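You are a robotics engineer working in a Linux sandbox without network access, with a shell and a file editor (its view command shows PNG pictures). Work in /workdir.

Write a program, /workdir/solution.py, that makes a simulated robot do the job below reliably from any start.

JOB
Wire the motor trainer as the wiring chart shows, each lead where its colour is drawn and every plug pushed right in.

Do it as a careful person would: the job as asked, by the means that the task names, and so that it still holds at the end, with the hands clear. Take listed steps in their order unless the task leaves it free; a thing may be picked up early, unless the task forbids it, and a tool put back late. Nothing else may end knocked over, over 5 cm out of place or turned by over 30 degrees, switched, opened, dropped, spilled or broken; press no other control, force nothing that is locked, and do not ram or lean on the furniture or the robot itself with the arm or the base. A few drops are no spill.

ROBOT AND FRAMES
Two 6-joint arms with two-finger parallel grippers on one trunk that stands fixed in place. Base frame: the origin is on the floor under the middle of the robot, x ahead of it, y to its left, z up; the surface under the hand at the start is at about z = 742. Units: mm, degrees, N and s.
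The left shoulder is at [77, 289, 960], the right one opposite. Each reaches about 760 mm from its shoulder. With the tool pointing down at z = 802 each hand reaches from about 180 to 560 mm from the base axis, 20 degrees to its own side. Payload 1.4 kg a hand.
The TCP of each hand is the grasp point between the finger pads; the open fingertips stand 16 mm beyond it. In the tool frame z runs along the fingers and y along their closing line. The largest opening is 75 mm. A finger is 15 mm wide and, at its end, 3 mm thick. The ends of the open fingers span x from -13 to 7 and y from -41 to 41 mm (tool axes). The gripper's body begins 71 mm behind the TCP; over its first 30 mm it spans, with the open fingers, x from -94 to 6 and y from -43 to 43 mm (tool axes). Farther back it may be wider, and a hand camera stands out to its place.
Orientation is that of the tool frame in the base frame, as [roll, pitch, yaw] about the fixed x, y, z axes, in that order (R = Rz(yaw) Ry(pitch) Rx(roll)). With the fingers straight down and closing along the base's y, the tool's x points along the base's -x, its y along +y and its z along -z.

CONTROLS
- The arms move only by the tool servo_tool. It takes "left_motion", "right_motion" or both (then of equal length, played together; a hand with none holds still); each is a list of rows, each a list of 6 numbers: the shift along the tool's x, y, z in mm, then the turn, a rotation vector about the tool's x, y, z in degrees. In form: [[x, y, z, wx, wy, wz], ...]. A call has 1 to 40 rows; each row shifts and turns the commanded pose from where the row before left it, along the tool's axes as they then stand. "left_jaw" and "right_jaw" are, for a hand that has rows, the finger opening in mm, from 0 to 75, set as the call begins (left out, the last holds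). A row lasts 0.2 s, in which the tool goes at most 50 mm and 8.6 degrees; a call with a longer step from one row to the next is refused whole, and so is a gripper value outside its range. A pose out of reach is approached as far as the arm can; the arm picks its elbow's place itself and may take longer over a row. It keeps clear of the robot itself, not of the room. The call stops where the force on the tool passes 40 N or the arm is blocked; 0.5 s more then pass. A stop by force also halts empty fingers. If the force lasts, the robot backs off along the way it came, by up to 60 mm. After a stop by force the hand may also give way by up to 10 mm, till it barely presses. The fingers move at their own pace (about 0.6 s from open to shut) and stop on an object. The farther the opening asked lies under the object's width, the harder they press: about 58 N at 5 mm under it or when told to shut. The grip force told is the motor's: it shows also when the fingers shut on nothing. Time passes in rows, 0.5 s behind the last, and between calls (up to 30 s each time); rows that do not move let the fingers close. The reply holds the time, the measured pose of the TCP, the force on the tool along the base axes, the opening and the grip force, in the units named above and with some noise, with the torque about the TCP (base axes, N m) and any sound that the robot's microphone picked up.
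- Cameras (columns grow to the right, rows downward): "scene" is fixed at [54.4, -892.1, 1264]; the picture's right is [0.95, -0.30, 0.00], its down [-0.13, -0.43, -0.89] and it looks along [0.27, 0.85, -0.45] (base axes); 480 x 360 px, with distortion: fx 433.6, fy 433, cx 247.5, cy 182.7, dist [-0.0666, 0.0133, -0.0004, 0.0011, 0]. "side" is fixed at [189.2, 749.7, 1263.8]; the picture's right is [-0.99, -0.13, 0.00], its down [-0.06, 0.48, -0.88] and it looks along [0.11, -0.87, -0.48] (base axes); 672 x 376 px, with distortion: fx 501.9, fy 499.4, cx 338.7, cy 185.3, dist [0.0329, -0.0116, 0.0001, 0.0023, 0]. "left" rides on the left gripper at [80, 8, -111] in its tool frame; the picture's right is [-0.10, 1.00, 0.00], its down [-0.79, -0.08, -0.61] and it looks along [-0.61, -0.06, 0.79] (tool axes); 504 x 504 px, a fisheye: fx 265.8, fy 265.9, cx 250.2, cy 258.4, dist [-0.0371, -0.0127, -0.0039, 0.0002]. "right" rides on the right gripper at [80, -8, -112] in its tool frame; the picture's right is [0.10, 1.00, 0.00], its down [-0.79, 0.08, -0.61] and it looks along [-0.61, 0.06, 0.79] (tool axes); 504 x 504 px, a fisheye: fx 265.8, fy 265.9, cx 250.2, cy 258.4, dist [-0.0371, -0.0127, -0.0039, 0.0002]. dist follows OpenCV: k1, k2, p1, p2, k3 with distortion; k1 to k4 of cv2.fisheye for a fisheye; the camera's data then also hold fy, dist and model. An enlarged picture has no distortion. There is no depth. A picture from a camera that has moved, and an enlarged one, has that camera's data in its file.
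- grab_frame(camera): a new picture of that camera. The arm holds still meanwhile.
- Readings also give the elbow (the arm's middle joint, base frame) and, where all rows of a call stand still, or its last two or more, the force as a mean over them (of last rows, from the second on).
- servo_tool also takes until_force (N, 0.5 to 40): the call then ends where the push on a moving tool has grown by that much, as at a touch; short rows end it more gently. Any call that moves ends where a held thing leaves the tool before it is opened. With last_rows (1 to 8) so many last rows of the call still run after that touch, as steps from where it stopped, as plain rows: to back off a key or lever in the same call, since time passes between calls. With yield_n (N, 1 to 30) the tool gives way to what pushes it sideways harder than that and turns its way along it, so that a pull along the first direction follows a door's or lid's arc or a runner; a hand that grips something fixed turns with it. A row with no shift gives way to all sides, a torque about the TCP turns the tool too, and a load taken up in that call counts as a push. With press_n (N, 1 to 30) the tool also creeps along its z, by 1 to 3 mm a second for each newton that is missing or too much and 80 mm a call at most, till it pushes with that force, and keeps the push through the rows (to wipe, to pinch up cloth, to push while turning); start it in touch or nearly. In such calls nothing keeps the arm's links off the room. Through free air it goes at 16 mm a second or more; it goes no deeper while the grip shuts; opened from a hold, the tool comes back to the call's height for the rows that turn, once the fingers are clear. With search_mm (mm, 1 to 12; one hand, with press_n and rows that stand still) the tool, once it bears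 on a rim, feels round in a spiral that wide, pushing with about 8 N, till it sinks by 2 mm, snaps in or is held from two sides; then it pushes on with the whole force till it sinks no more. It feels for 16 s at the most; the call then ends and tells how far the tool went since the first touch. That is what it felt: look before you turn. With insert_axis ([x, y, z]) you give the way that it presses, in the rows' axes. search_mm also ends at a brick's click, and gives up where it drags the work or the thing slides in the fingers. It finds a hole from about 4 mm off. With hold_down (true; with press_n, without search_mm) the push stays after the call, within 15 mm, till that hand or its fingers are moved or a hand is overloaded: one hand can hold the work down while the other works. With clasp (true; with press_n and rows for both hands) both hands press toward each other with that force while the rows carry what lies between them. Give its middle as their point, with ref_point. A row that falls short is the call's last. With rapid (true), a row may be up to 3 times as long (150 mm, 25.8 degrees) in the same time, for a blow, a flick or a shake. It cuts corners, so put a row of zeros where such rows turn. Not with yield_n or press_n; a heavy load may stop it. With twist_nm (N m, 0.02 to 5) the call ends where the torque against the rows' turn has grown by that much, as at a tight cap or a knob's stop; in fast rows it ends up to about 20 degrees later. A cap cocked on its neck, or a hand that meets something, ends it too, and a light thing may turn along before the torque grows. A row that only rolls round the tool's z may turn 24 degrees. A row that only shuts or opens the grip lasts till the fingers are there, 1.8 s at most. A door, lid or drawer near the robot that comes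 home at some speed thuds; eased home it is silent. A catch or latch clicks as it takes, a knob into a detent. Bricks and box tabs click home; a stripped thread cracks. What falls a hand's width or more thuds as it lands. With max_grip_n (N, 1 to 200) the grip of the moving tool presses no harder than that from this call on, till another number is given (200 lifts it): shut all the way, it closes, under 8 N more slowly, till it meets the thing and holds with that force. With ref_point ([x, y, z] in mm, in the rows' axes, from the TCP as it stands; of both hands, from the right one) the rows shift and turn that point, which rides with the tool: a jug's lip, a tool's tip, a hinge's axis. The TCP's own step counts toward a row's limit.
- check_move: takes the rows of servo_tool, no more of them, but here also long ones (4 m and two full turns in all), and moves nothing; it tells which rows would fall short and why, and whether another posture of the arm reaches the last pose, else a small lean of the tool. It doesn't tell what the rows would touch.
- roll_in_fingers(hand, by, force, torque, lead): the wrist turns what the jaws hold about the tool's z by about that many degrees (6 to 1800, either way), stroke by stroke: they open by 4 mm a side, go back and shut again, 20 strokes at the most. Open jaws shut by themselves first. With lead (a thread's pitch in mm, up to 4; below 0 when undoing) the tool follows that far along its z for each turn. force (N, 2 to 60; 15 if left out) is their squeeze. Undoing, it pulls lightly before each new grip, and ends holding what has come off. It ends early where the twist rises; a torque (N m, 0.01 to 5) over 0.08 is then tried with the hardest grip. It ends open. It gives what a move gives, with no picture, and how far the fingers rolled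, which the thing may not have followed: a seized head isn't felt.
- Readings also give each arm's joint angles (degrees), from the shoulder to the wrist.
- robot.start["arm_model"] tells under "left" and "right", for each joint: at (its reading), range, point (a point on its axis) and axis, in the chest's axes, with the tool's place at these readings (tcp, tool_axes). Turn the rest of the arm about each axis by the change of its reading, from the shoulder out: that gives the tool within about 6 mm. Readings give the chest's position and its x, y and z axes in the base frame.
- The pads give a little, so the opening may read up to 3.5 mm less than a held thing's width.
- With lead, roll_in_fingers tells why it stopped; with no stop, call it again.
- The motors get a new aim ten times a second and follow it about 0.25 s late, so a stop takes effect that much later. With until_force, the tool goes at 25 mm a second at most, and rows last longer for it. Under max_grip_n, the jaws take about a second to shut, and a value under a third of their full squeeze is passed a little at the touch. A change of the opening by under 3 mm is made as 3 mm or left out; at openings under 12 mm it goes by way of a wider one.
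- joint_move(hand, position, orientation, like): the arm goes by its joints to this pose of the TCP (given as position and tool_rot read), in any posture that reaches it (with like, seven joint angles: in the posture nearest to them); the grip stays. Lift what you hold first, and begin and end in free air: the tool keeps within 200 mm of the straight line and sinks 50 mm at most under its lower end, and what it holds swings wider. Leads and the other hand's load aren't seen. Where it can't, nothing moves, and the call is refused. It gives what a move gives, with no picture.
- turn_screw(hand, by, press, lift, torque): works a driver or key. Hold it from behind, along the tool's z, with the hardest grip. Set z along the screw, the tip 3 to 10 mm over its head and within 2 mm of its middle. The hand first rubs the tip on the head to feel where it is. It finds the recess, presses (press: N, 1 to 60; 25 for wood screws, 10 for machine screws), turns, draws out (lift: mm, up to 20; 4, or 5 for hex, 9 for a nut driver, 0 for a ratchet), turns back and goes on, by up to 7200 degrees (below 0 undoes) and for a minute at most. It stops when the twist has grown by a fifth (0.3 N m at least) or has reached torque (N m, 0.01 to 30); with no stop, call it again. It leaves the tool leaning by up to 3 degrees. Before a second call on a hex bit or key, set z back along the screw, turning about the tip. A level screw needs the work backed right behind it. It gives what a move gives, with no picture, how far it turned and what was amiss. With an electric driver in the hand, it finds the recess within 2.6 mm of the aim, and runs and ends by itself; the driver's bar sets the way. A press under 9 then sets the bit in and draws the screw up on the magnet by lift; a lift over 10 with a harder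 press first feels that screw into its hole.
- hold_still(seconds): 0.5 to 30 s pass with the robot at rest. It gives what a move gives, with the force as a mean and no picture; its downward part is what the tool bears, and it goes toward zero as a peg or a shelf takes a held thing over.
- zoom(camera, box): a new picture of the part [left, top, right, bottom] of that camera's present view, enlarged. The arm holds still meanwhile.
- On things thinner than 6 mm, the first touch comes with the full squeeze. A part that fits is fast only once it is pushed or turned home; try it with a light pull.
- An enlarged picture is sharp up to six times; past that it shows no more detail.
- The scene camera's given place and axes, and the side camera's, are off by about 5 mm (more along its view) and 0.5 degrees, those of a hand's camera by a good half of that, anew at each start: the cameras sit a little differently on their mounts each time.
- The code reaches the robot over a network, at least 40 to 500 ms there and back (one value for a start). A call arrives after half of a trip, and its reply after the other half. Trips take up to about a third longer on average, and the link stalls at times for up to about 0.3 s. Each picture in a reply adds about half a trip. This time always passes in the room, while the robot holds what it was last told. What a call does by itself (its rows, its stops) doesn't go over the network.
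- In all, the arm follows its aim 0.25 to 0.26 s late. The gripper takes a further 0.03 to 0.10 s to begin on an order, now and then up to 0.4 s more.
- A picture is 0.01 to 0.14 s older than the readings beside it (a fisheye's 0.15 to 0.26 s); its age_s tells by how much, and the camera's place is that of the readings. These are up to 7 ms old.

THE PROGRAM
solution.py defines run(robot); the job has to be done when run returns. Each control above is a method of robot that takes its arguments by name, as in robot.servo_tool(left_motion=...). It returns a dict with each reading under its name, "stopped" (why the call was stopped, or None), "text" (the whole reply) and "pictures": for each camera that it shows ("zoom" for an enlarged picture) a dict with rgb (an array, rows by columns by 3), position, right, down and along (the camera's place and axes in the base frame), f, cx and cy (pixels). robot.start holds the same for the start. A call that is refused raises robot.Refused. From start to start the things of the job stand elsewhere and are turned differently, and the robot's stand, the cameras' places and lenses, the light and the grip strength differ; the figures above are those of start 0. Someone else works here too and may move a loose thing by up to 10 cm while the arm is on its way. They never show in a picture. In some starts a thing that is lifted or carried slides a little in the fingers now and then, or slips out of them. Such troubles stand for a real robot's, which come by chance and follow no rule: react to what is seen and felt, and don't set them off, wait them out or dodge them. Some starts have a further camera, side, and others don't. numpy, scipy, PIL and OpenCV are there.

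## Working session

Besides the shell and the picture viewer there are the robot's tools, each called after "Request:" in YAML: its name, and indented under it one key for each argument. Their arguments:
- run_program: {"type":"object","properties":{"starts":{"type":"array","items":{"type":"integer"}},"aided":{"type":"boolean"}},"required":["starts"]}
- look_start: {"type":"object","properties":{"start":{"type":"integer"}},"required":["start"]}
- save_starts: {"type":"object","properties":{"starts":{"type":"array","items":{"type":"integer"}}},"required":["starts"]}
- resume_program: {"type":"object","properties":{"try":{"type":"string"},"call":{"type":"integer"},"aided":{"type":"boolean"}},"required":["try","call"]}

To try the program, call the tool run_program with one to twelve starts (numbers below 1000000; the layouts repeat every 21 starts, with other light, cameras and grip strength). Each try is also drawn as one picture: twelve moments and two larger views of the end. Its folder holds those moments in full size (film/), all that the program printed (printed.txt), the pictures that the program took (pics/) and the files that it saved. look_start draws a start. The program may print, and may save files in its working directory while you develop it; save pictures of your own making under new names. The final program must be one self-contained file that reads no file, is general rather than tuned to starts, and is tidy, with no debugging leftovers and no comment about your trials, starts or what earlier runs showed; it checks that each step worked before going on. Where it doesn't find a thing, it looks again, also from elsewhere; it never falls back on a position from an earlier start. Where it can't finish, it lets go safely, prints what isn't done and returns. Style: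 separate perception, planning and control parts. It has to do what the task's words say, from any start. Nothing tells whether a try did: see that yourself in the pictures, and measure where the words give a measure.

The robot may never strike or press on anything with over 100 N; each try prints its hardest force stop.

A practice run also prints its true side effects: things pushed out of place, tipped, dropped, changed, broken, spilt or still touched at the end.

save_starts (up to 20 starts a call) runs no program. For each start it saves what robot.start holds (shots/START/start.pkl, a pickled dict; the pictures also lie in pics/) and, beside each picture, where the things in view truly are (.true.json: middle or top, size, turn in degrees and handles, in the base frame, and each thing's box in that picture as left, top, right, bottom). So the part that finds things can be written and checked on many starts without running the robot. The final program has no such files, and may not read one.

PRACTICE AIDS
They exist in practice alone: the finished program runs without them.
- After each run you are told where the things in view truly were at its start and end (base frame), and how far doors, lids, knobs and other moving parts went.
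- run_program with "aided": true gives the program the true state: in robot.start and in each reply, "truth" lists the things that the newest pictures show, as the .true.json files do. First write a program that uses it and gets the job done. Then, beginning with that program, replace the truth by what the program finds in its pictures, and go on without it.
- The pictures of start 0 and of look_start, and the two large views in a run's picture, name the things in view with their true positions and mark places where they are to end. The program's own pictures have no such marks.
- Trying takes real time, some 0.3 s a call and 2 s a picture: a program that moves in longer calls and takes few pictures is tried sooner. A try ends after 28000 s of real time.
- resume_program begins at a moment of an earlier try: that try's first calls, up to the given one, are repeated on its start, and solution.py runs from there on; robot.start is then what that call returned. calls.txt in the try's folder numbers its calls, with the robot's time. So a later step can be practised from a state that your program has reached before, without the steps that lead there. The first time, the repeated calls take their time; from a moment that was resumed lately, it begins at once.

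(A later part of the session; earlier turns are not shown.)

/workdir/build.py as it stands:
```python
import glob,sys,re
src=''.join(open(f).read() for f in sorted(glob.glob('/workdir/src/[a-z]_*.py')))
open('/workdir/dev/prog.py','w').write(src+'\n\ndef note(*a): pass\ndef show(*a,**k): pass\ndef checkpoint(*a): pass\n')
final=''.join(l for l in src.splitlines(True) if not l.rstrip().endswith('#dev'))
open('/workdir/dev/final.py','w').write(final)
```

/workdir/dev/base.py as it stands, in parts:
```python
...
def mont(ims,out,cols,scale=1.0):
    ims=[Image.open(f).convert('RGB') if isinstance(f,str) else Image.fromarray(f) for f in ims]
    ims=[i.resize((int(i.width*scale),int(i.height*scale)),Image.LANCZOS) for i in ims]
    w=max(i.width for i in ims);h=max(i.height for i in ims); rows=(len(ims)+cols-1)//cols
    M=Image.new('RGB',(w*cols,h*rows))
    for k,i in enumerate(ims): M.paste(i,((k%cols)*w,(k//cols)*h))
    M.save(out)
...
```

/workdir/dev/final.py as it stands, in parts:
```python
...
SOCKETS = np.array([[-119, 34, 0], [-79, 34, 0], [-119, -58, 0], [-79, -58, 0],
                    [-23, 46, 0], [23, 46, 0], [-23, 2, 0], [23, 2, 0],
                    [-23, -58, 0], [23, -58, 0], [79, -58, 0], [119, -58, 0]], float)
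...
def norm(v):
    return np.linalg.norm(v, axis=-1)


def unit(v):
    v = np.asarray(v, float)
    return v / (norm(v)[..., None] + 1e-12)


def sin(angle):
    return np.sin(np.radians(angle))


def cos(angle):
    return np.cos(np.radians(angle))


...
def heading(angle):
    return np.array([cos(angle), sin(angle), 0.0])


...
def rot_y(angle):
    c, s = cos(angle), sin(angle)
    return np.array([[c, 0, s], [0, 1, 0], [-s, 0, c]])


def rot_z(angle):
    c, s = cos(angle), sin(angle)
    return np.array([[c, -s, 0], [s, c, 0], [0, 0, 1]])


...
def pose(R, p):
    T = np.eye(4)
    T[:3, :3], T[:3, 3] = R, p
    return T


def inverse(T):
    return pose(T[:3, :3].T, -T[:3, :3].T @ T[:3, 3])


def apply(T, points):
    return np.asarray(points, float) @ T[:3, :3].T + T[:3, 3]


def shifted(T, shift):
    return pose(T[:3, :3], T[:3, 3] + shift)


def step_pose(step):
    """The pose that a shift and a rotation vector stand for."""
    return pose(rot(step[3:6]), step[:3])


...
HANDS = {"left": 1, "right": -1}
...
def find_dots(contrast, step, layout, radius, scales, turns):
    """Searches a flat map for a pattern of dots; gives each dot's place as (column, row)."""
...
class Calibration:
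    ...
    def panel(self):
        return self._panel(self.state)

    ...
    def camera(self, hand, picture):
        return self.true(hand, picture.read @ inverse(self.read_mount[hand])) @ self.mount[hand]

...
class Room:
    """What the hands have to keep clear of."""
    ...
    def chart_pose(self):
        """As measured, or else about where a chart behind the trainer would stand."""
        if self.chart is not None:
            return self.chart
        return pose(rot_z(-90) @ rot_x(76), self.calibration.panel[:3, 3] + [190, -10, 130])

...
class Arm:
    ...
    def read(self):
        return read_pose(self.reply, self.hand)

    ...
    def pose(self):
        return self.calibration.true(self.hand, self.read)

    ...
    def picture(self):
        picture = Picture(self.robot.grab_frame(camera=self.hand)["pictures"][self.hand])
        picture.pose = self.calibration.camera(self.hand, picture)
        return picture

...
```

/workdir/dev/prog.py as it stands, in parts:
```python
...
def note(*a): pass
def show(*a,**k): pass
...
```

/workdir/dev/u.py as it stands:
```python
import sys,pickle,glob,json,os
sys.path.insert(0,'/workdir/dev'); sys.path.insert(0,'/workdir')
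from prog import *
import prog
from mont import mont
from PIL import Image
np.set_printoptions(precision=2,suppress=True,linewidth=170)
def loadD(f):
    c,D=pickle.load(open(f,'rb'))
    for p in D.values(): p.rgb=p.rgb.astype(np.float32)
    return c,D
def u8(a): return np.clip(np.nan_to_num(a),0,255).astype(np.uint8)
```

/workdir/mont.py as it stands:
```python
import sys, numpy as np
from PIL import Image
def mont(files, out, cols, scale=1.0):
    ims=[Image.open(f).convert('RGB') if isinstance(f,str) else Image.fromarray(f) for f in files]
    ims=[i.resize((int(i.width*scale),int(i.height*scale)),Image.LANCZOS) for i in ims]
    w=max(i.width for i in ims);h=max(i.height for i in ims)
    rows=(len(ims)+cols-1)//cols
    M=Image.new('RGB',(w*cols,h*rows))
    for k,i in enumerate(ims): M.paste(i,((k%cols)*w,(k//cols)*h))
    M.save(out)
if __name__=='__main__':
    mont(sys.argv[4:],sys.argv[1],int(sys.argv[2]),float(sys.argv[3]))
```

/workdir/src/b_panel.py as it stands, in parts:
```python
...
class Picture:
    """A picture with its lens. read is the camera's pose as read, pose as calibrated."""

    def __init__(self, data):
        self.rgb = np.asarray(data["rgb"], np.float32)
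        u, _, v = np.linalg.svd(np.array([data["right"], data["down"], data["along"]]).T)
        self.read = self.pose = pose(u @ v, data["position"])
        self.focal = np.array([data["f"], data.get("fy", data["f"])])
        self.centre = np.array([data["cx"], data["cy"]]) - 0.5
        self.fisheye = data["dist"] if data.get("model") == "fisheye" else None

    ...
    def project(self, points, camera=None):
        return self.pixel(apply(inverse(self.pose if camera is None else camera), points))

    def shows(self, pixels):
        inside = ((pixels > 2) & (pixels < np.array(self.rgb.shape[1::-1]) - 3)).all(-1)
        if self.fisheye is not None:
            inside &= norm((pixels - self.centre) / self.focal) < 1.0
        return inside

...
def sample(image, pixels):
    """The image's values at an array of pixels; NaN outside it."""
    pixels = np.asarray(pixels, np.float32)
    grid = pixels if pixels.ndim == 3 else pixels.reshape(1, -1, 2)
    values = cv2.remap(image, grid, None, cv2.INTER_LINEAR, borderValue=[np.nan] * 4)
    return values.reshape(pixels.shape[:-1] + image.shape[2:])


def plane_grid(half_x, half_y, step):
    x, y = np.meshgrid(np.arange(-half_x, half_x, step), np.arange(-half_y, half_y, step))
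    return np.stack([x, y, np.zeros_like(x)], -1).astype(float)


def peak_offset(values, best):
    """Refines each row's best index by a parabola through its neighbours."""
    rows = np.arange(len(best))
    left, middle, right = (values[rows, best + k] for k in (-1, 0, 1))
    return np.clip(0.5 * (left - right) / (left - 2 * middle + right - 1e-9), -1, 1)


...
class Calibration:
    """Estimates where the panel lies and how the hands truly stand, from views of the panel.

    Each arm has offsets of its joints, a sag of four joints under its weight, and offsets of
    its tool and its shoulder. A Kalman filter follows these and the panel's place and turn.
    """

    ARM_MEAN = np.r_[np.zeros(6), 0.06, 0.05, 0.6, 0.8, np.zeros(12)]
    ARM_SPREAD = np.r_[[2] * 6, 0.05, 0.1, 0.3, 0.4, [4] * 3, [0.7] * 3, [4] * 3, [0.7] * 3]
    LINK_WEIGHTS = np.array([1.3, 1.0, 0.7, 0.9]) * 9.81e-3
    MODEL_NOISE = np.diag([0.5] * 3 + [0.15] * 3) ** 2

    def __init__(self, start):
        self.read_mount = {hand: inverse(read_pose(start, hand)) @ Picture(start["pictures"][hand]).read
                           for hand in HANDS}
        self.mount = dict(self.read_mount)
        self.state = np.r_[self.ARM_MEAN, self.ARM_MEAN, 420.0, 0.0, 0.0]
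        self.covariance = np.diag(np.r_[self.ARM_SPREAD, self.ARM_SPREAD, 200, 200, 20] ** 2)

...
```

```bash
cd /workdir/dev; sed -i 's/np.zeros(6), 0.06, 0.05, 0.6, 0.8, np.zeros(12)/np.zeros(6), 0.07, 0.02, 0.45, 0.8, np.zeros(12)/; s/\[2\] \* 6, 0.05, 0.1, 0.3, 0.4,/[2] * 6, 0.04, 0.06, 0.2, 0.35,/; s/np.diag(\[0.5\] \* 3 + \[0.15\] \* 3)/np.diag([0.7] * 3 + [0.15] * 3)/' ../src/b_panel.py; python3 ../build.py; python3 - <<'E'
from u import *
ims=[]
for f in sorted(glob.glob('../runs/01[467]_*/D.pkl'))[:6]:
    c,D=loadD(f)
    for h in HANDS:
        for sg in (1,-1):
            p=D[h,'tip',sg]; wide=D[h,'low']; X=c.mount[h]@inverse(wide.read)@p.read
            g=plane_grid(14,25,.125); P=np.stack([7+0*g[...,0],40*sg+g[...,0],5-g[...,1]],-1)
            im=u8(sample(p.rgb,p.project(P,X))); cv2.drawMarker(im,(int(112-2.5*8*sg),int(200-11*8)),(255,0,255),0,9); ims.append(im)
mont(ims,'../v/a.png',12,.6)
E
```

```text
(no output)
```

View /workdir/v/a.png

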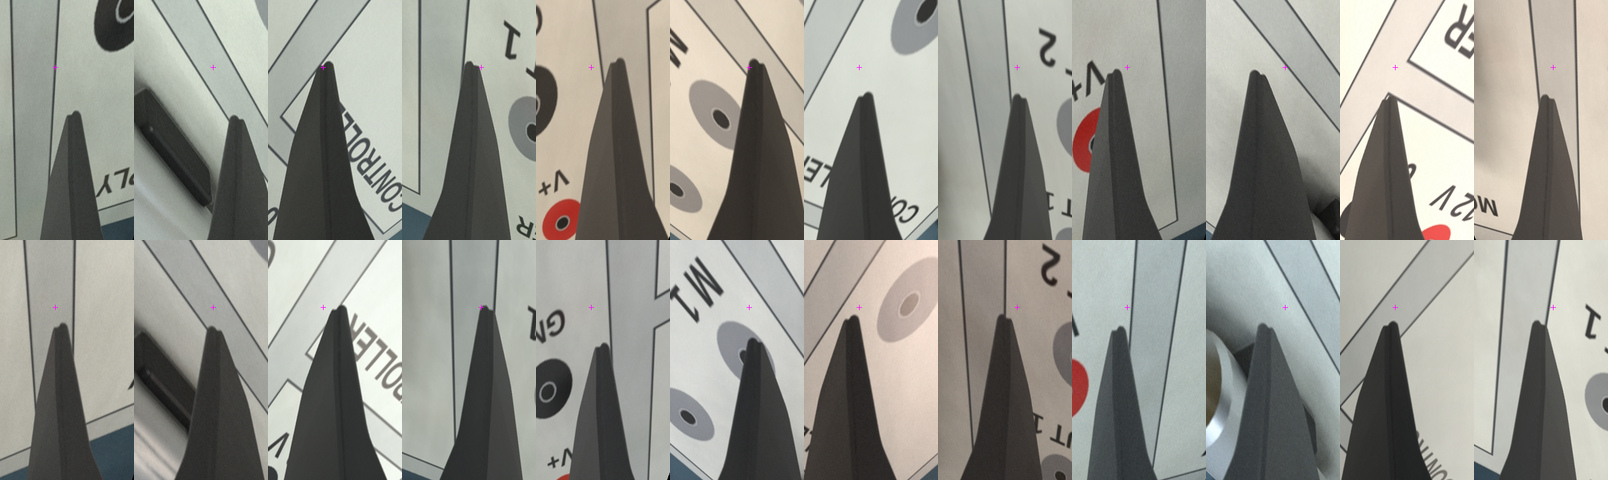

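```bash
cd /workdir/src; cat > c_chart.py <<'E'


# ---------------------------------------------------------------------------------------------
# Perception: the camera's mount
# ---------------------------------------------------------------------------------------------

OPEN_FINGERTIPS = np.array([[4.0, 39.0, 16.0], [4.0, -39.0, 16.0]])


def measure_mount(pictures, mount):
    """The camera's place on the hand, from the open fingertips in several of its pictures.

    The fingers are what stays dark in all of them.
    """
    lens, half, zoom = pictures[0], 22, 4
    brightest = np.max([picture.grey for picture in pictures], 0)
    tips = []
    for expected in lens.project(OPEN_FINGERTIPS, mount):
        patch = sample(brightest, plane_grid(half, half, 1 / zoom)[..., :2] + expected)
        dark = np.uint8(patch < np.percentile(patch, [3, 60]).mean())
        _, labels, stats, _ = cv2.connectedComponentsWithStats(dark)
        if len(stats) < 2:
            return mount
        rows, columns = np.nonzero(labels == 1 + stats[1:, cv2.CC_STAT_AREA].argmax())
        top = rows < rows.min() + 2 * zoom
        tips.append(expected - half + np.array([columns[top].mean(), rows.min()]) / zoom)
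    fit = least_squares(lambda x: (lens.project(OPEN_FINGERTIPS, shifted(mount, x)) - tips).ravel(),
                        np.zeros(3))
    note("mount", fit.x, fit.fun)  #dev
    return shifted(mount, fit.x) if norm(fit.x) < 14 and norm(fit.fun) < 3 else mount


# ---------------------------------------------------------------------------------------------
# Perception: colours and the chart
# ---------------------------------------------------------------------------------------------

CHART_INKS = {"red": (0.85, 0.2, 0.2), "black": (0.17, 0.17, 0.18), "yellow": (0.93, 0.8, 0.25),
              "green": (0.22, 0.6, 0.3), "blue": (0.2, 0.4, 0.85), "orange": (0.95, 0.52, 0.22)}
CHART_SCALE = 1.33


def read_chart(picture, guess):
    """Gives each colour's two sockets and the chart's pose, or None if the reading is doubtful.

    The chart is drawn like the panel, with a coloured dot on each socket.
    """
    half, step = np.array([360, 260]), 2.0
    flat = np.nan_to_num(sample(picture.rgb, picture.project(apply(guess, plane_grid(*half, step)))))
    paper = cv2.morphologyEx(flat, cv2.MORPH_CLOSE, cv2.getStructuringElement(cv2.MORPH_ELLIPSE, (21, 21)))
    ink = cv2.GaussianBlur(flat / (paper + 5), (0, 0), 1.2)
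    lit = np.clip(paper.min(-1) / np.percentile(paper.min(-1), 90), 0, 1) ** 2
    dots = find_dots(np.clip(1 - ink.min(-1), 0, 0.5) * lit, step, SOCKETS[:, :2], 12,
                     np.arange(1.05, 1.7, 0.06), range(-12, 13, 4))
    inks = np.repeat(list(CHART_INKS.values()), 2, 0)
    unlike = norm(sample(ink, dots)[:, None] - inks)
    sockets, matches = linear_sum_assignment(np.nan_to_num(unlike, nan=9))
    seen = picture.project(apply(guess, np.c_[dots * step - half, np.zeros(len(dots))]))
    fit = least_squares(lambda x: np.r_[(picture.project(apply(guess @ step_pose(x), CHART_SCALE * SOCKETS))
                                         - seen).ravel(), x[3:] / 2], np.zeros(6))
    note("chart", unlike[sockets, matches].max(), np.abs(fit.fun[:-3]).max(), fit.x)  #dev
    show("inks", sample(ink, dots))  #dev
    if not unlike[sockets, matches].max() < 0.3 or np.abs(fit.fun[:-3]).max() > 6:
        return None
    wiring = {colour: [int(s) for s in sockets[matches // 2 == i]] for i, colour in enumerate(CHART_INKS)}
    return wiring, guess @ step_pose(fit.x)
E
python3 ../build.py; cd ../dev; python3 - <<'E'
from u import *
M=[];I=[]; prog.show=lambda n,a:I.append(a)
for f in sorted(glob.glob('../runs/01[467]_*/D.pkl')):
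    c,D=loadD(f)
    for h in HANDS:
        prog.note=lambda *a:None
        X=measure_mount([p for k,p in D.items() if k[0]==h and k[1] in('first','second',0,1,2)],c.mount[h]); M.append(X[:3,3]-c.mount[h][:3,3])
        p=D[h,'chart',0]; p.pose=c.camera(h,p); out=[]; prog.note=lambda *a:out.append(a[1:3])
        r=read_chart(p,Room(c).chart_pose()); print(f[8:19],h,M[-1],np.array(out[0]),r and (sum(r[0].values(),[]),r[1][:3,3]-c.panel[:3,3],r[1][:3,2]))
print(np.mean(M,0),np.std(M,0)); print(np.mean(I,0)[[0,1,2,3,5,7]],np.std(I,0).max(1))
E
```

```text
014_start12 left [ 0.3  -4.21  4.44] [0.13 1.33] ([0, 4, 1, 6, 2, 8, 3, 9, 5, 10, 7, 11], array([201.65, -23.38, 128.43]), array([-0.98, -0.03,  0.21]))
014_start12 right [-2.72  1.6  -0.64] [0.09 0.99] ([0, 4, 1, 6, 2, 8, 3, 9, 5, 10, 7, 11], array([206.44, -25.19, 128.2 ]), array([-0.97, -0.  ,  0.22]))
014_start5/ left [-4.75 -3.62  1.67] [0.14 0.53] ([0, 4, 1, 6, 2, 8, 3, 9, 5, 10, 7, 11], array([205.31, -30.73, 127.72]), array([-0.98, -0.02,  0.22]))
014_start5/ right [-1.4  -0.8   3.41] [0.12 0.98] ([0, 4, 1, 6, 2, 8, 3, 9, 5, 10, 7, 11], array([199.71, -17.01, 124.36]), array([-0.97, -0.01,  0.23]))
016_start0/ left [-3.77  4.11  2.05] [0.12 0.77] ([0, 4, 1, 6, 2, 8, 3, 9, 5, 10, 7, 11], array([170.28, -39.55, 128.47]), array([-0.98, -0.02,  0.21]))
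016_start0/ right [-0.46  2.05  2.15] [0.11 1.1 ] ([0, 4, 1, 6, 2, 8, 3, 9, 5, 10, 7, 11], array([170.49, -31.5 , 128.06]), array([-0.98, -0.02,  0.22]))
017_start10 left [-1.7  -0.44  1.74] [0.13 0.83] ([0, 4, 1, 6, 2, 8, 3, 9, 5, 10, 7, 11], array([223.96, -33.7 , 127.54]), array([-0.98, -0.02,  0.21]))
017_start10 right [-2.53 -2.   -0.55] [0.11 1.28] ([0, 4, 1, 6, 2, 8, 3, 9, 5, 10, 7, 11], array([226.05, -28.4 , 128.24]), array([-0.97, -0.01,  0.23]))
017_start18 left [-1.74 -1.81  4.92] [0.12 0.72] ([0, 4, 1, 6, 2, 8, 3, 9, 5, 10, 7, 11], array([145.2 , -28.64, 129.9 ]), array([-0.98, -0.  ,  0.2 ]))
017_start18 right [-1.87  2.46 -0.29] [0.1  0.92] ([0, 4, 1, 6, 2, 8, 3, 9, 5, 10, 7, 11], array([146.33, -23.23, 128.74]), array([-0.98,  0.01,  0.22]))
017_start19 left [-3.1   2.92  3.8 ] [0.11 1.4 ] ([0, 4, 1, 6, 2, 8, 3, 9, 5, 10, 7, 11], array([168.03, -26.01, 129.01]), array([-0.98, -0.04,  0.22]))
017_start19 right [-2.62  1.79  2.39] [0.09 0.93] ([0, 4, 1, 6, 2, 8, 3, 9, 5, 10, 7, 11], array([168.41, -19.39, 128.47]), array([-0.98, -0.03,  0.21]))
017_start3/ left [-2.02  0.35 -4.41] [0.11 1.28] ([0, 4, 1, 6, 2, 8, 3, 9, 5, 10, 7, 11], array([206.57, -33.01, 127.96]), array([-0.98, -0.02,  0.2 ]))
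017_start3/ right [-3.89  1.32  3.47] [0.1 1.1] ([0, 4, 1, 6, 2, 8, 3, 9, 5, 10, 7, 11], array([205.66, -26.77, 129.4 ]), array([-0.98, -0.01,  0.22]))
017_start33 left [ 1.02 -2.9  -1.09] [0.11 1.1 ] ([0, 4, 1, 6, 2, 8, 3, 9, 5, 10, 7, 11], array([201.37, -27.42, 129.13]), array([-0.98, -0.01,  0.21]))
017_start33 right [-4.94  3.39 -0.68] [0.11 1.08] ([0, 4, 1, 6, 2, 8, 3, 9, 5, 10, 7, 11], array([202.93, -20.46, 128.13]), array([-0.98,  0.  ,  0.22]))
017_start9/ left [-3.33  1.8   2.33] [0.11 0.7 ] ([0, 4, 1, 6, 2, 8, 3, 9, 5, 10, 7, 11], array([221.84, -34.07, 129.01]), array([-0.97, -0.01,  0.23]))
017_start9/ right [-2.86  0.28  0.38] [0.11 1.44] ([0, 4, 1, 6, 2, 8, 3, 9, 5, 10, 7, 11], array([219.47, -23.65, 128.58]), array([-0.97,  0.01,  0.23]))
[-2.36  0.35  1.39] [1.54 2.4  2.3 ]
[[0.81 0.24 0.23]
 [0.23 0.23 0.24]
 [0.97 0.86 0.22]
 [0.26 0.64 0.33]
 [0.25 0.43 0.85]
 [0.97 0.54 0.22]] [0.02 0.01 0.03 0.02 0.02 0.02 0.01 0.02 0.02 0.02 0.02 0.04]
```

```bash
cd /workdir/src; sed -i 's/np.array(\[\[4.0, 39.0, 16.0\], \[4.0, -39.0, 16.0\]\])/np.array([[6.5, 39.0, 15.0], [6.5, -39.0, 15.0]])/' c_chart.py; python3 - <<'E'
s=open('c_chart.py').read()
a=s.index('CHART_INKS = {'); b=s.index('CHART_SCALE =')
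s=s[:a]+'''CHART_INKS = {"red": (0.81, 0.24, 0.23), "black": (0.23, 0.23, 0.24), "yellow": (0.97, 0.86, 0.22),
              "green": (0.26, 0.64, 0.33), "blue": (0.25, 0.43, 0.85), "orange": (0.97, 0.54, 0.22)}
'''+s[b:]
s=s.replace('''    show("inks", sample(ink, dots))  #dev\n''','')
open('c_chart.py','w').write(s)
E
python3 ../build.py; cd ../dev; python3 - <<'E'
from u import *
ims=[]
for f in sorted(glob.glob('../runs/01[467]_*/D.pkl')):
    c,D=loadD(f)
    for h,s in HANDS.items():
        if (h,'table') not in D: continue
        p=D[h,'table']; p.pose=c.camera(h,p); G=pose(rot_z(-90),[c.state[-3]+20,c.state[-2]+270*s,748])
        ims.append(u8(sample(p.rgb,p.project(apply(G,plane_grid(150,220,1.))))[::-1]))
print(len(ims)); mont(ims,'../v/a.png',6,.85)
E
```

```text
18
```

View /workdir/v/a.png

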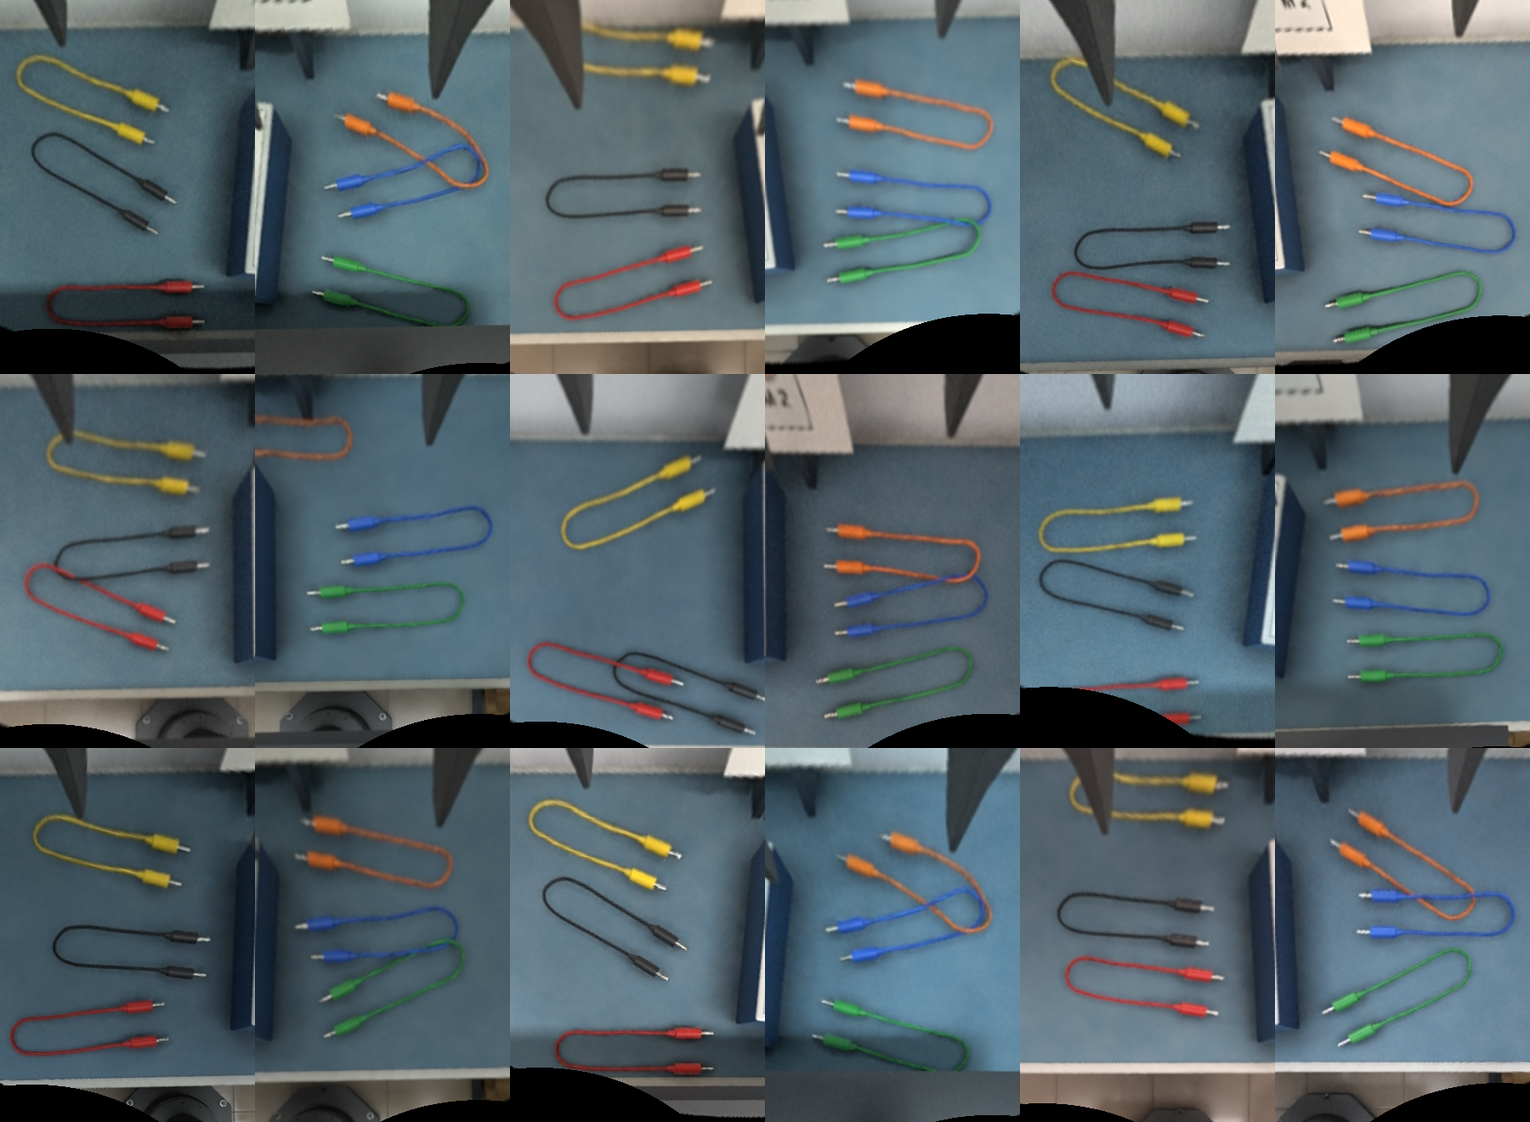

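```bash
cd /workdir/dev; cat > t8.py <<'E'
from u import *
S={}
for f in sorted(glob.glob('../runs/01[467]_*/D.pkl')):
    c,D=loadD(f)
    for h,s in HANDS.items():
        V=[];Wt=[]
        for k,p in D.items():
            if k[0]==h and k[1] in('first','second',0,1,2) and getattr(p,'C',None) is not None:
                P=np.array([SOCKETS[i]+6*heading(a) for i in (2,3,5,7,8,9,10,11) for a in range(0,360,45)]); uv=p.project(P,p.C); k=uv[:,1]<220
                V.append(sample(p.rgb,uv[k])); uv=p.project(np.array([SOCKETS[i]+[15,8,0] for i in range(12)]),p.C); Wt.append(sample(p.rgb,uv[uv[:,1]<220]))
        g=np.nanmedian(np.vstack(V),0); w=np.nanmedian(np.vstack(Wt),0); 
        p=D[h,'table']; p.pose=c.camera(h,p); G=pose(rot_z(-90),[c.state[-3]+20,c.state[-2]+270*s,748])
        im=sample(p.rgb,p.project(apply(G,plane_grid(110,170,1.))))/g; im=np.nan_to_num(im); mat=np.median(im.reshape(-1,3),0)
        print(f[8:19],h,g,w/g,'mat',mat)
        b=cv2.blur(im,(5,5)); R,Gr,B=b.transpose(2,0,1)
        sc=dict(red=R-1.8*Gr,yellow=Gr-B,black=-(Gr+2*B-R)-9*(R<.08)) if s>0 else dict(green=Gr-np.maximum(R,B),blue=B-Gr,orange=R-B)
        for n,m in sc.items(): i=np.unravel_index(m.argmax(),m.shape); S.setdefault(n,[]).append(b[i])
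for n,v in S.items():
    v=np.array(v); ch=v/v.sum(1)[:,None]; print(n,v.mean(0),v.sum(1).min(),v.sum(1).max(),'chroma',ch.mean(0),ch.std(0))
E
python3 t8.py
```

```text
014_start12 left [151.11 158.69 155.  ] [1.48 1.46 1.4 ] mat [0.48 0.6  0.65]
014_start12 right [141.77 148.03 145.09] [1.52 1.5  1.44] mat [0.59 0.74 0.82]
014_start5/ left [158.25 148.88 139.75] [1.44 1.44 1.39] mat [0.61 0.75 0.82]
014_start5/ right [158.51 162.66 162.2 ] [1.47 1.46 1.41] mat [0.63 0.8  0.88]
016_start0/ left [147.5  150.09 150.14] [1.41 1.4  1.33] mat [0.54 0.66 0.72]
016_start0/ right [164.57 156.31 151.95] [1.49 1.48 1.41] mat [0.68 0.84 0.94]
017_start10 left [164.93 165.2  164.24] [1.45 1.43 1.35] mat [0.52 0.63 0.68]
017_start10 right [151.43 156.39 156.72] [1.43 1.42 1.36] mat [0.52 0.67 0.76]
017_start18 left [145.98 147.95 151.58] [1.49 1.48 1.41] mat [0.56 0.71 0.78]
017_start18 right [135.26 125.66 122.01] [1.45 1.45 1.4 ] mat [0.57 0.73 0.82]
017_start19 left [155.29 167.92 175.39] [1.45 1.43 1.38] mat [0.52 0.65 0.71]
017_start19 right [165.   166.31 165.33] [1.44 1.43 1.38] mat [0.49 0.61 0.68]
017_start3/ left [123.75 128.46 133.61] [1.49 1.48 1.39] mat [0.49 0.62 0.67]
017_start3/ right [121.31 124.46 124.24] [1.49 1.47 1.4 ] mat [0.56 0.7  0.78]
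017_start33 left [164.98 162.84 163.37] [1.49 1.48 1.4 ] mat [0.58 0.72 0.78]
017_start33 right [135.   151.42 159.98] [1.51 1.49 1.42] mat [0.6  0.75 0.83]
017_start9/ left [193.78 182.97 181.75] [1.29 1.29 1.24] mat [0.47 0.56 0.61]
017_start9/ right [197.15 197.62 206.54] [1.24 1.24 1.19] mat [0.49 0.61 0.67]
red [1.18 0.38 0.35] 1.5178587 2.1478949 chroma [0.62 0.2  0.18] [0.01 0.01 0.01]
yellow [1.39 1.18 0.35] 2.3889377 3.2854714 chroma [0.48 0.4  0.12] [0.01 0.01 0.01]
black [1.03 0.31 0.29] 0.72497976 2.0104675 chroma [0.64 0.19 0.17] [0.03 0.01 0.02]
green [0.49 1.04 0.56] 1.8355255 2.3625414 chroma [0.23 0.5  0.27] [0.01 0.01 0.  ]
blue [0.45 0.72 1.33] 2.1196141 2.8892264 chroma [0.18 0.29 0.53] [0.01 0.   0.01]
orange [1.44 0.8  0.37] 1.944211 3.051987 chroma [0.55 0.31 0.15] [0.04 0.01 0.04]
```

```bash
cd /workdir/src; cat > d_plugs.py <<'E'


# ---------------------------------------------------------------------------------------------
# Perception: plugs. A plug's frame lies in the middle of its body, with z toward the pin's tip.
# ---------------------------------------------------------------------------------------------

TIP = np.array([0.0, 0.0, 31.0])
BODY_PROFILE = np.array([(15, 5.25), (14.2, 6.08), (-14.2, 6.08), (-15, 5.25)])  # z, radius
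PIN_PROFILE = np.array([(31, 1.2), (30.2, 2.0), (15, 2.0)])

# Shares of red, green and blue once the grey sockets are balanced to neutral.
PLUG_TINTS = {"red": (0.62, 0.20, 0.18), "black": (0.34, 0.335, 0.325), "yellow": (0.48, 0.40, 0.12),
              "green": (0.23, 0.50, 0.27), "blue": (0.18, 0.29, 0.53), "orange": (0.56, 0.305, 0.135)}
GREY_SOCKETS = [2, 3, 5, 7, 8, 9, 10, 11]


def clear_of_fingers(points):
    """Whether points, given in a hand camera's frame, are seen ahead of its fingertips."""
    return (points[..., 1] < -0.17 * points[..., 2]) & (points[..., 2] > 0)


def socket_grey(picture, camera):
    """The colours that a picture shows on the grey sockets."""
    spots = np.array([SOCKETS[s] + 6 * heading(a) for s in GREY_SOCKETS for a in range(0, 360, 45)])
    pixels = picture.project(spots, camera)
    return sample(picture.rgb, pixels)[picture.shows(pixels) & clear_of_fingers(apply(inverse(camera), spots))]


def likeness(balanced, colour):
    """From 0 to 1, how much each pixel looks like a lead of that colour."""
    balanced = np.nan_to_num(balanced)
    light = balanced.sum(-1)
    off = norm(balanced / (light[..., None] + 0.01) - PLUG_TINTS[colour])
    if colour == "black":
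        return np.clip((0.06 - off) / 0.025, 0, 1) * np.clip((1.9 - light) / 0.4, 0, 1)
    alike = np.clip((0.12 - off) / 0.06, 0, 1) * np.clip((light - 0.5) / 0.3, 0, 1)
    for other, tint in PLUG_TINTS.items():
        if other != colour:
            alike *= off < norm(balanced / (light[..., None] + 0.01) - tint) + 0.01
    return alike


def lying_plug(centre, direction):
    return pose(rot_z(direction) @ rot_y(90), centre)


def find_lying_plugs(picture, colour, around, reach, hidden):
    """Plugs that lie on the level of a point, best first, each with a score of up to about 1.

    hidden lists the corners of convex things that are not to be searched.
    """
    grid = plane_grid(reach, reach, 1.0) + around
    pixels = picture.project(grid)
    usable = np.uint8(picture.shows(pixels) & clear_of_fingers(apply(inverse(picture.pose), grid)))
    eye = picture.pose[:3, 3]
    for corners in hidden:
        shadow = eye + (corners - eye) * ((around[2] - eye[2]) / np.minimum(corners[:, 2:] - eye[2], -20))
        cv2.fillConvexPoly(usable, cv2.convexHull(np.int32(shadow[:, :2] - around[:2] + reach)), 0)
    balanced = np.nan_to_num(sample(picture.rgb, pixels)) / picture.neutral
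    alike = np.float32(likeness(cv2.GaussianBlur(balanced, (0, 0), 0.8), colour))
    disc = cv2.getStructuringElement(cv2.MORPH_ELLIPSE, (7, 7))
    thick = cv2.morphologyEx(cv2.blur(alike, (3, 3)) * usable, cv2.MORPH_OPEN, disc)
    light = np.float32(balanced.min(-1))
    glint = np.clip((light - cv2.morphologyEx(light, cv2.MORPH_OPEN, np.ones((9, 9)))) / 0.25, 0, 1)
    cells = plane_grid(34, 34, 1.0)
    scores, directions = [], np.arange(0, 360, 7.5)
    for direction in directions:
        along, across = cells @ heading(direction), np.abs(cells @ heading(direction + 90))

        def zone(back, front, inner, outer):
            inside = (along >= back) & (along <= front) & (across >= inner) & (across <= outer)
            return np.float32(inside / inside.sum())

        body = zone(-15, 14, 0, 5) - 0.6 * zone(-14, 14, 10, 15) - 0.3 * zone(-32, -23, 0, 9)
        ends = 0.25 * zone(-28, -17, 0, 1.5) - 0.5 * zone(18, 29, 0, 7)
        scores.append(cv2.filter2D(thick, -1, body) + cv2.filter2D(alike, -1, ends)
                      + cv2.filter2D(glint, -1, 0.25 * zone(18, 28, 0, 1.5)))
    best, turn, found = np.max(scores, 0) / 1.25, np.argmax(scores, 0), []
    while best.max() > 0.4 and len(found) < 4:
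        row, column = np.unravel_index(best.argmax(), best.shape)
        found.append((float(best.max()), lying_plug(grid[row, column], directions[turn[row, column]])))
        best[norm(grid - grid[row, column]) < 20] = 0
    return found


def outline(picture, plug, profile, spacing):
    """Points along the outline of a turned shape, in the plug's frame, and their normals."""
    angles = np.arange(0, 360, 7.5)
    points = np.array([(r * cos(a), r * sin(a), z) for z, r in profile for a in angles])
    pixels = picture.project(apply(plug, points))
    hull = cv2.convexHull(np.float32(pixels), returnPoints=False)[:, 0]
    hull = np.r_[hull, hull[0]]
    length = np.r_[0, np.cumsum(norm(np.diff(pixels[hull], axis=0)))]
    at = np.arange(0, length[-1], spacing)
    edge = unit(np.diff(pixels[hull], axis=0))[np.searchsorted(length, at, "right") - 1]
    return (np.stack([np.interp(at, length, points[hull, i]) for i in range(3)], 1),
            edge[:, ::-1] * [1, -1], np.float32(pixels[hull]))


def plug_edges(picture, plug, colour, reach, rear):
    """Looks across a plug's expected outline, from its tip back to z = rear, for the true one."""
    scale = picture.focal[0] / norm(plug[:3, 3] - picture.pose[:3, 3])
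    body, body_normals, hull = outline(picture, plug, BODY_PROFILE, 0.5 * scale)
    pin, pin_normals, _ = outline(picture, plug, PIN_PROFILE, 0.4 * scale)
    keep = body[:, 2] > rear
    shown = np.array([cv2.pointPolygonTest(hull, tuple(pixel), True) < -0.7 * scale
                      for pixel in picture.project(apply(plug, pin))])
    points, normals = np.r_[body[keep], pin[shown]], np.r_[body_normals[keep], pin_normals[shown]]
    on_body = np.arange(len(points)) < keep.sum()
    pixels, step, pad = picture.project(apply(plug, points)), 0.05, 12
    across = np.arange(-reach - pad * step, reach + pad * step + 0.01, step)
    smooth = cv2.GaussianBlur(picture.rgb, (0, 0), max(0.8, 0.11 * scale)) / np.float32(picture.neutral)
    profile = np.nan_to_num(sample(smooth, pixels[:, None] + scale * across[:, None] * normals[:, None]))

    def at(values, offset):
        return values[:, pad + offset:values.shape[1] - pad + offset]

    change = norm(at(profile, 2) - at(profile, -2)) / 0.12
    alike = likeness(profile, colour)
    leaves = np.clip(0.15 + at(alike, -pad) - at(alike, pad), 0, 1)
    strength = np.tanh(change / 1.5) * np.where(on_body[:, None], leaves, 0.6 * (1 - at(alike, 0)))
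    rows, last = np.arange(len(points)), change.shape[1] - 2
    near = np.exp(-0.5 * (across[pad:-pad] / reach) ** 2)
    best = np.clip((strength * near * (1 + 0.1 * change)).argmax(1), 1, last)
    for _ in range(3):
        best = np.clip(best + np.argmax([change[rows, best + k] for k in (-1, 0, 1)], 0) - 1, 1, last)
    offset = across[pad + best] + step * peak_offset(change, best)
    return points, normals / scale, pixels + scale * offset[:, None] * normals, strength[rows, best], on_body


def fit_plug(pictures, plug, colour, spread, rear=-16.0, reaches=(2.5, 1.5, 0.8, 0.5, 0.5)):
    """Fits a plug's outline to pictures; gives its pose and the share of the outline found.

    spread says how far the plug may be from the guess: along its x, y, z and about its x, y.
    """
    x = np.zeros(5)
    for reach in reaches:
        edges = [plug_edges(picture, plug @ step_pose(np.r_[x, 0]), colour, reach, rear)
                 for picture in pictures]

        def gaps(x):
            moved = plug @ step_pose(np.r_[x, 0])
            return np.concatenate([((picture.project(apply(moved, points)) - seen) * normals).sum(1)
                                   for picture, (points, normals, seen, _, _) in zip(pictures, edges)])

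        weight, on_body = (np.concatenate([edge[i] for edge in edges]) for i in (3, 4))
        for _ in range(4):
            gap = gaps(x)
            trust = weight / (1 + (gap / (0.2 * reach)) ** 2) / (0.5 * reach) ** 2
            J = np.array([gaps(x + d) - gap for d in np.eye(5) * 0.01]).T / 0.01
            prior = 1 / np.square(spread)
            x = x - np.linalg.solve(J.T * trust @ J + np.diag(prior), J.T @ (trust * gap) + prior * x)
    found = (np.abs(gaps(x)) < 0.35) & (weight > 0.25)
    show("fit", pictures, plug @ step_pose(np.r_[x, 0]), edges, found)  #dev
    return plug @ step_pose(np.r_[x, 0]), found[on_body].mean()
E
python3 - <<'E'
s=open('b_panel.py').read()
s=s.replace('''    def __init__(self, data):
        self.rgb = np.asarray(data["rgb"], np.float32)
''','''    def __init__(self, data, neutral=(160.0, 160.0, 160.0)):
        self.rgb, self.neutral = np.asarray(data["rgb"], np.float32), np.array(neutral)
''').replace('''"""A picture with its lens. read is the camera's pose as read, pose as calibrated."""''','''"""A picture with its lens and the colour that it shows for the grey sockets.

    read is the camera's pose as the robot reads it, pose as it is calibrated.
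    """''')
open('b_panel.py','w').write(s)
E
python3 ../build.py; cd ../dev; cat > t9.py <<'E'
from u import *
import time
ims=[]
for f in sorted(glob.glob('../runs/01[467]_*/D.pkl')):
    c,D=loadD(f)
    for h,s in HANDS.items():
        g=np.median(np.vstack([socket_grey(p,p.C) for k,p in D.items() if k[0]==h and k[1] in('first','second',0,1,2) and getattr(p,'C',None) is not None]),0)
        p=D[h,'table']; p.pose=c.camera(h,p); p.neutral=g; O=np.array([c.state[-3]+20,c.state[-2]+240*s,748]); out=[]
        box=apply(c.panel,np.array(list(itertools.product((-148,148),(-102,102),(-50,0)))))
        im=u8(p.rgb); t=time.time()
        for col in PLUG_TINTS:
            F=find_lying_plugs(p,col,O,230,[box]); out.append(col[:3]+str([round(a,2) for a,_ in F]) if F else '')
            for sc,P in F:
                P2,q=fit_plug([p],P,col,[.5,3,3,8,1]); out[-1]+=' %.1f'%q
                uv=np.int32(p.project(apply(P2,[[0,0,-15],TIP]))); cv2.arrowedLine(im,tuple(uv[0]),tuple(uv[1]),(255,255,255),1)
        print(f[8:19],h,*out,round(time.time()-t,1)); ims.append(im[:260,90:420])
mont(ims,'../v/a.png',6,.8)
E
python3 t9.py
```

```text
014_start12 left red[1.13, 0.74, 0.41] 0.0 0.0 0.0 bla[0.94, 0.93, 0.72, 0.69] 0.0 0.0 0.0 0.0 yel[1.16, 1.14, 0.47, 0.46] 0.3 0.3 0.1 0.1    13.5
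014_start12 right  bla[0.78, 0.72, 0.7, 0.59] 0.0 0.3 0.0 0.0  gre[1.17, 1.13, 0.44] 0.0 0.0 0.0 blu[1.14, 1.11, 0.51, 0.5] 0.0 0.0 0.0 0.0 ora[0.76, 0.47] 0.0 0.2 13.6
014_start5/ left red[0.98, 0.96, 0.44, 0.43] 0.0 0.0 0.0 0.0 bla[0.94, 0.82, 0.77, 0.73] 0.0 0.0 0.2 0.0     13.5
014_start5/ right  bla[0.84, 0.82, 0.78, 0.68] 0.3 0.0 0.1 0.3  gre[1.17, 1.12, 0.48, 0.43] 0.0 0.0 0.0 0.0 blu[1.17, 1.15, 0.51, 0.48] 0.0 0.0 0.0 0.0 ora[1.06, 1.05, 0.49, 0.48] 0.0 0.0 0.0 0.0 14.1
016_start0/ left red[1.09, 1.05, 0.42] 0.0 0.0 0.0 bla[0.97, 0.94, 0.86, 0.66] 0.0 0.0 0.0 0.0 yel[1.11, 0.49] 0.3 0.1    13.1
016_start0/ right  bla[0.75, 0.72] 0.1 0.0  gre[1.17, 1.16, 0.54, 0.45] 0.0 0.0 0.0 0.0 blu[1.17, 1.16, 0.5, 0.48] 0.0 0.0 0.0 0.0 ora[1.13, 1.11, 0.48, 0.44] 0.3 0.1 0.1 0.1 13.4
017_start10 left red[1.0, 0.95, 0.42] 0.0 0.0 0.0 bla[1.02, 1.0, 0.71, 0.7] 0.0 0.0 0.0 0.0 yel[1.0, 0.48] 0.0 0.0    12.9
017_start10 right  bla[0.74, 0.74, 0.72, 0.71] 0.1 0.0 0.0 0.0  gre[1.12, 1.09, 0.46, 0.43] 0.0 0.0 0.0 0.0 blu[1.16, 1.14, 0.53, 0.48] 0.0 0.0 0.0 0.0  13.2
017_start18 left red[1.05, 1.03, 0.41] 0.0 0.0 0.0 bla[1.03, 0.97, 0.43, 0.42] 0.0 0.0 0.0 0.0 yel[1.14, 0.52] 0.5 0.2    12.0
017_start18 right  bla[0.65, 0.63, 0.45, 0.45] 0.3 0.0 0.0 0.0  gre[1.17, 1.17, 0.46, 0.44] 0.0 0.0 0.0 0.0 blu[1.16, 1.16, 0.5, 0.49] 0.0 0.0 0.0 0.0 ora[1.12, 1.09, 0.49, 0.45] 0.0 0.1 0.0 0.0 12.7
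017_start19 left red[0.95] 0.0 bla[0.89, 0.89, 0.44] 0.0 0.0 0.0 yel[1.13, 1.12, 0.45, 0.44] 0.2 0.4 0.0 0.1    12.3
017_start19 right  bla[0.82, 0.74, 0.67, 0.66] 0.1 0.1 0.1 0.1  gre[1.14, 1.13, 0.46, 0.43] 0.0 0.0 0.0 0.0 blu[1.15, 1.14, 0.53, 0.51] 0.0 0.0 0.0 0.0 ora[1.08, 0.44] 0.0 0.0 10.8
017_start3/ left red[1.12, 1.1] 0.0 0.1 bla[1.04, 1.02, 0.86, 0.76] 0.0 0.0 0.2 0.1 yel[1.15, 0.52] 0.4 0.1    9.2
017_start3/ right  bla[0.67, 0.63, 0.61, 0.51] 0.3 0.0 0.2 0.0  gre[1.17, 1.14, 0.48, 0.44] 0.0 0.0 0.0 0.0 blu[1.15, 1.14, 0.54, 0.53] 0.0 0.0 0.0 0.0  10.6
017_start33 left red[1.09, 0.89] 0.2 0.0 bla[1.01, 0.99, 0.73, 0.65] 0.0 0.0 0.1 0.0 yel[1.16, 1.14, 0.49, 0.42] 0.3 0.6 0.0 0.1    12.5
017_start33 right  bla[0.75, 0.62, 0.56, 0.52] 0.1 0.0 0.0 0.0  gre[1.17, 1.14, 0.43, 0.43] 0.0 0.0 0.0 0.0 blu[1.15, 1.12, 0.53, 0.49] 0.0 0.0 0.0 0.0  12.7
017_start9/ left red[0.94, 0.92] 0.0 0.0 bla[1.1, 1.08, 0.76, 0.63] 0.0 0.0 0.2 0.2     11.9
017_start9/ right  bla[0.68, 0.58, 0.56, 0.49] 0.1 0.0 0.0 0.0  gre[1.1, 1.08, 0.47, 0.44] 0.0 0.0 0.0 0.0 blu[1.17, 1.15, 0.51, 0.45] 0.0 0.0 0.0 0.0 ora[0.87, 0.55] 0.0 0.0 12.6
```

```bash
cd /workdir/src; python3 - <<'E'
s=open('d_plugs.py').read()
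a=s.index("def find_lying_plugs"); b=s.index("def outline")
s=s[:a]+'''def plug_templates():
    """For each direction of the pin, weights for maps of thick colour, colour and glint."""
    cells = plane_grid(34, 34, 1.0)
    for direction in np.arange(0, 360, 7.5):
        along, across = cells @ heading(direction), np.abs(cells @ heading(direction + 90))

        def zone(back, front, inner, outer):
            inside = (along >= back) & (along <= front) & (across >= inner) & (across <= outer)
            return np.float32(inside / inside.sum())

        body = zone(-15, 14, 0, 5) - 0.7 * zone(-14, 14, 10, 15) - 0.5 * zone(-32, -23, 0, 9)
        ends = 0.25 * zone(-28, -17, 0, 1.5) - 0.5 * zone(18, 29, 0, 7)
        yield direction, np.dstack([body, ends, 0.3 * zone(18, 28, 0, 1.5)]) / 1.2


PLUG_TEMPLATES = list(plug_templates())


def find_lying_plugs(picture, colour, around, reach, hidden):
    """Plugs that lie on the level of a point, best first, each with a score of up to about 1.

    hidden lists the corners of convex things that are not to be searched.
    """
    grid = plane_grid(reach, reach, 1.0) + around
    pixels = picture.project(grid)
    usable = np.uint8(picture.shows(pixels) & clear_of_fingers(apply(inverse(picture.pose), grid)))
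    eye = picture.pose[:3, 3]
    for corners in hidden:
        shadow = eye + (corners - eye) * ((around[2] - eye[2]) / np.minimum(corners[:, 2:] - eye[2], -20))
        cv2.fillConvexPoly(usable, cv2.convexHull(np.int32(shadow[:, :2] - around[:2] + reach)), 0)
    balanced = np.float32(np.nan_to_num(sample(picture.rgb, pixels)) / picture.neutral)
    alike = np.float32(likeness(cv2.GaussianBlur(balanced, (0, 0), 0.8), colour))
    disc = cv2.getStructuringElement(cv2.MORPH_ELLIPSE, (7, 7))
    thick = cv2.morphologyEx(cv2.blur(alike, (3, 3)), cv2.MORPH_OPEN, disc)
    light = balanced.min(-1)
    glint = np.clip((light - cv2.morphologyEx(light, cv2.MORPH_OPEN, np.ones((9, 9)))) / 0.25, 0, 1)
    maps = np.pad(np.dstack([thick, alike, glint]), ((34, 33), (34, 33), (0, 0)), "edge")
    middles = (cv2.blur(thick, (9, 9)) > 0.6) & (cv2.blur(thick, (31, 31)) < 0.72)
    middles &= cv2.erode(usable, disc, iterations=2) > 0
    found = []
    for left, top, width, height, _ in cv2.connectedComponentsWithStats(np.uint8(middles))[2][1:]:
        patch = maps[top:top + height + 67, left:left + width + 67]
        scores = np.array([cv2.matchTemplate(patch, template, cv2.TM_CCORR) for _, template in PLUG_TEMPLATES])
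        scores *= middles[top:top + height, left:left + width]
        places = grid[top:top + height, left:left + width]
        while scores.max() > 0.5:
            turn, row, column = np.unravel_index(scores.argmax(), scores.shape)
            found.append((float(scores.max()), lying_plug(places[row, column], PLUG_TEMPLATES[turn][0])))
            scores[:, norm(places - places[row, column]) < 22] = 0
    return sorted(found, key=lambda entry: -entry[0])


'''+s[b:]
a=s.index("    pixels, step, pad = picture.project"); b=s.index("def fit_plug")
s=s[:a]+'''    pixels, step, pad = picture.project(apply(plug, points)), 0.5, 10
    span = max(2.0, reach * scale)
    across = step * np.arange(-round(span / step) - pad, round(span / step) + pad + 1)
    smooth = cv2.GaussianBlur(picture.rgb, (0, 0), 1.0) / np.float32(picture.neutral)
    profile = np.nan_to_num(sample(smooth, pixels[:, None] + across[:, None] * normals[:, None]))

    def at(values, offset):
        return values[:, pad + offset:values.shape[1] - pad + offset]

    change = norm(at(profile, 2) - at(profile, -2)) / 0.08
    alike = likeness(profile, colour)
    leaves = np.clip(0.15 + at(alike, -pad) - at(alike, pad), 0, 1)
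    strength = np.tanh(change) * np.where(on_body[:, None], leaves, 0.7 * (1 - at(alike, -4)))
    rows, last = np.arange(len(points)), change.shape[1] - 2
    near = np.exp(-0.5 * (across[pad:-pad] / span) ** 2)
    best = np.clip((strength * near * (1 + 0.1 * change)).argmax(1), 1, last)
    for _ in range(3):
        best = np.clip(best + np.argmax([change[rows, best + k] for k in (-1, 0, 1)], 0) - 1, 1, last)
    offset = across[pad + best] + step * peak_offset(change, best)
    return points, normals / scale, pixels + offset[:, None] * normals, strength[rows, best], on_body


'''+s[b:]
open('d_plugs.py','w').write(s)
E
python3 ../build.py; cd ../dev; sed -i 's/for col in PLUG_TINTS:/for col in (("red","black","yellow") if s>0 else ("green","blue","orange","black")):/; s/ims.append(im\[:260,90:420\])/ims.append(im[:260,40:460])/; s/,6,.8)/,5,.75)/' t9.py; python3 t9.py | cut -c1-200 | head -8
```

```text
014_start12 left red[1.22] 0.4 bla[1.02, 1.01, 0.53] 0.8 0.8 0.4 yel[1.24, 1.22] 0.4 0.4 1.4
014_start12 right gre[1.26, 1.2] 0.5 0.6 blu[1.21, 1.17] 0.3 0.3 ora[0.87] 0.3 bla[0.66, 0.57] 0.1 0.1 1.8
014_start5/ left red[1.06, 1.04] 0.8 0.8 bla[1.02, 0.9, 0.69] 0.5 0.6 0.5  1.1
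014_start5/ right gre[1.25, 1.2] 0.2 0.3 blu[1.24, 1.22] 0.3 0.3 ora[1.14, 1.14] 0.5 0.4 bla[0.63, 0.56] 0.4 0.1 1.7
016_start0/ left red[1.17, 1.13] 0.7 0.7 bla[1.05, 1.02, 0.69, 0.59] 0.7 0.6 0.5 0.1 yel[1.19] 0.3 1.4
016_start0/ right gre[1.24, 1.23] 0.3 0.3 blu[1.24, 1.24] 0.3 0.4 ora[1.21, 1.2] 0.7 0.8 bla[0.62, 0.59] 0.3 0.1 1.6
017_start10 left red[1.09, 1.03] 0.6 0.7 bla[1.1, 1.09] 0.5 0.5 yel[0.88] 0.3 1.5
017_start10 right gre[1.2, 1.17] 0.4 0.4 blu[1.23, 1.19] 0.2 0.3  bla[0.65, 0.63] 0.0 0.1 1.7
```

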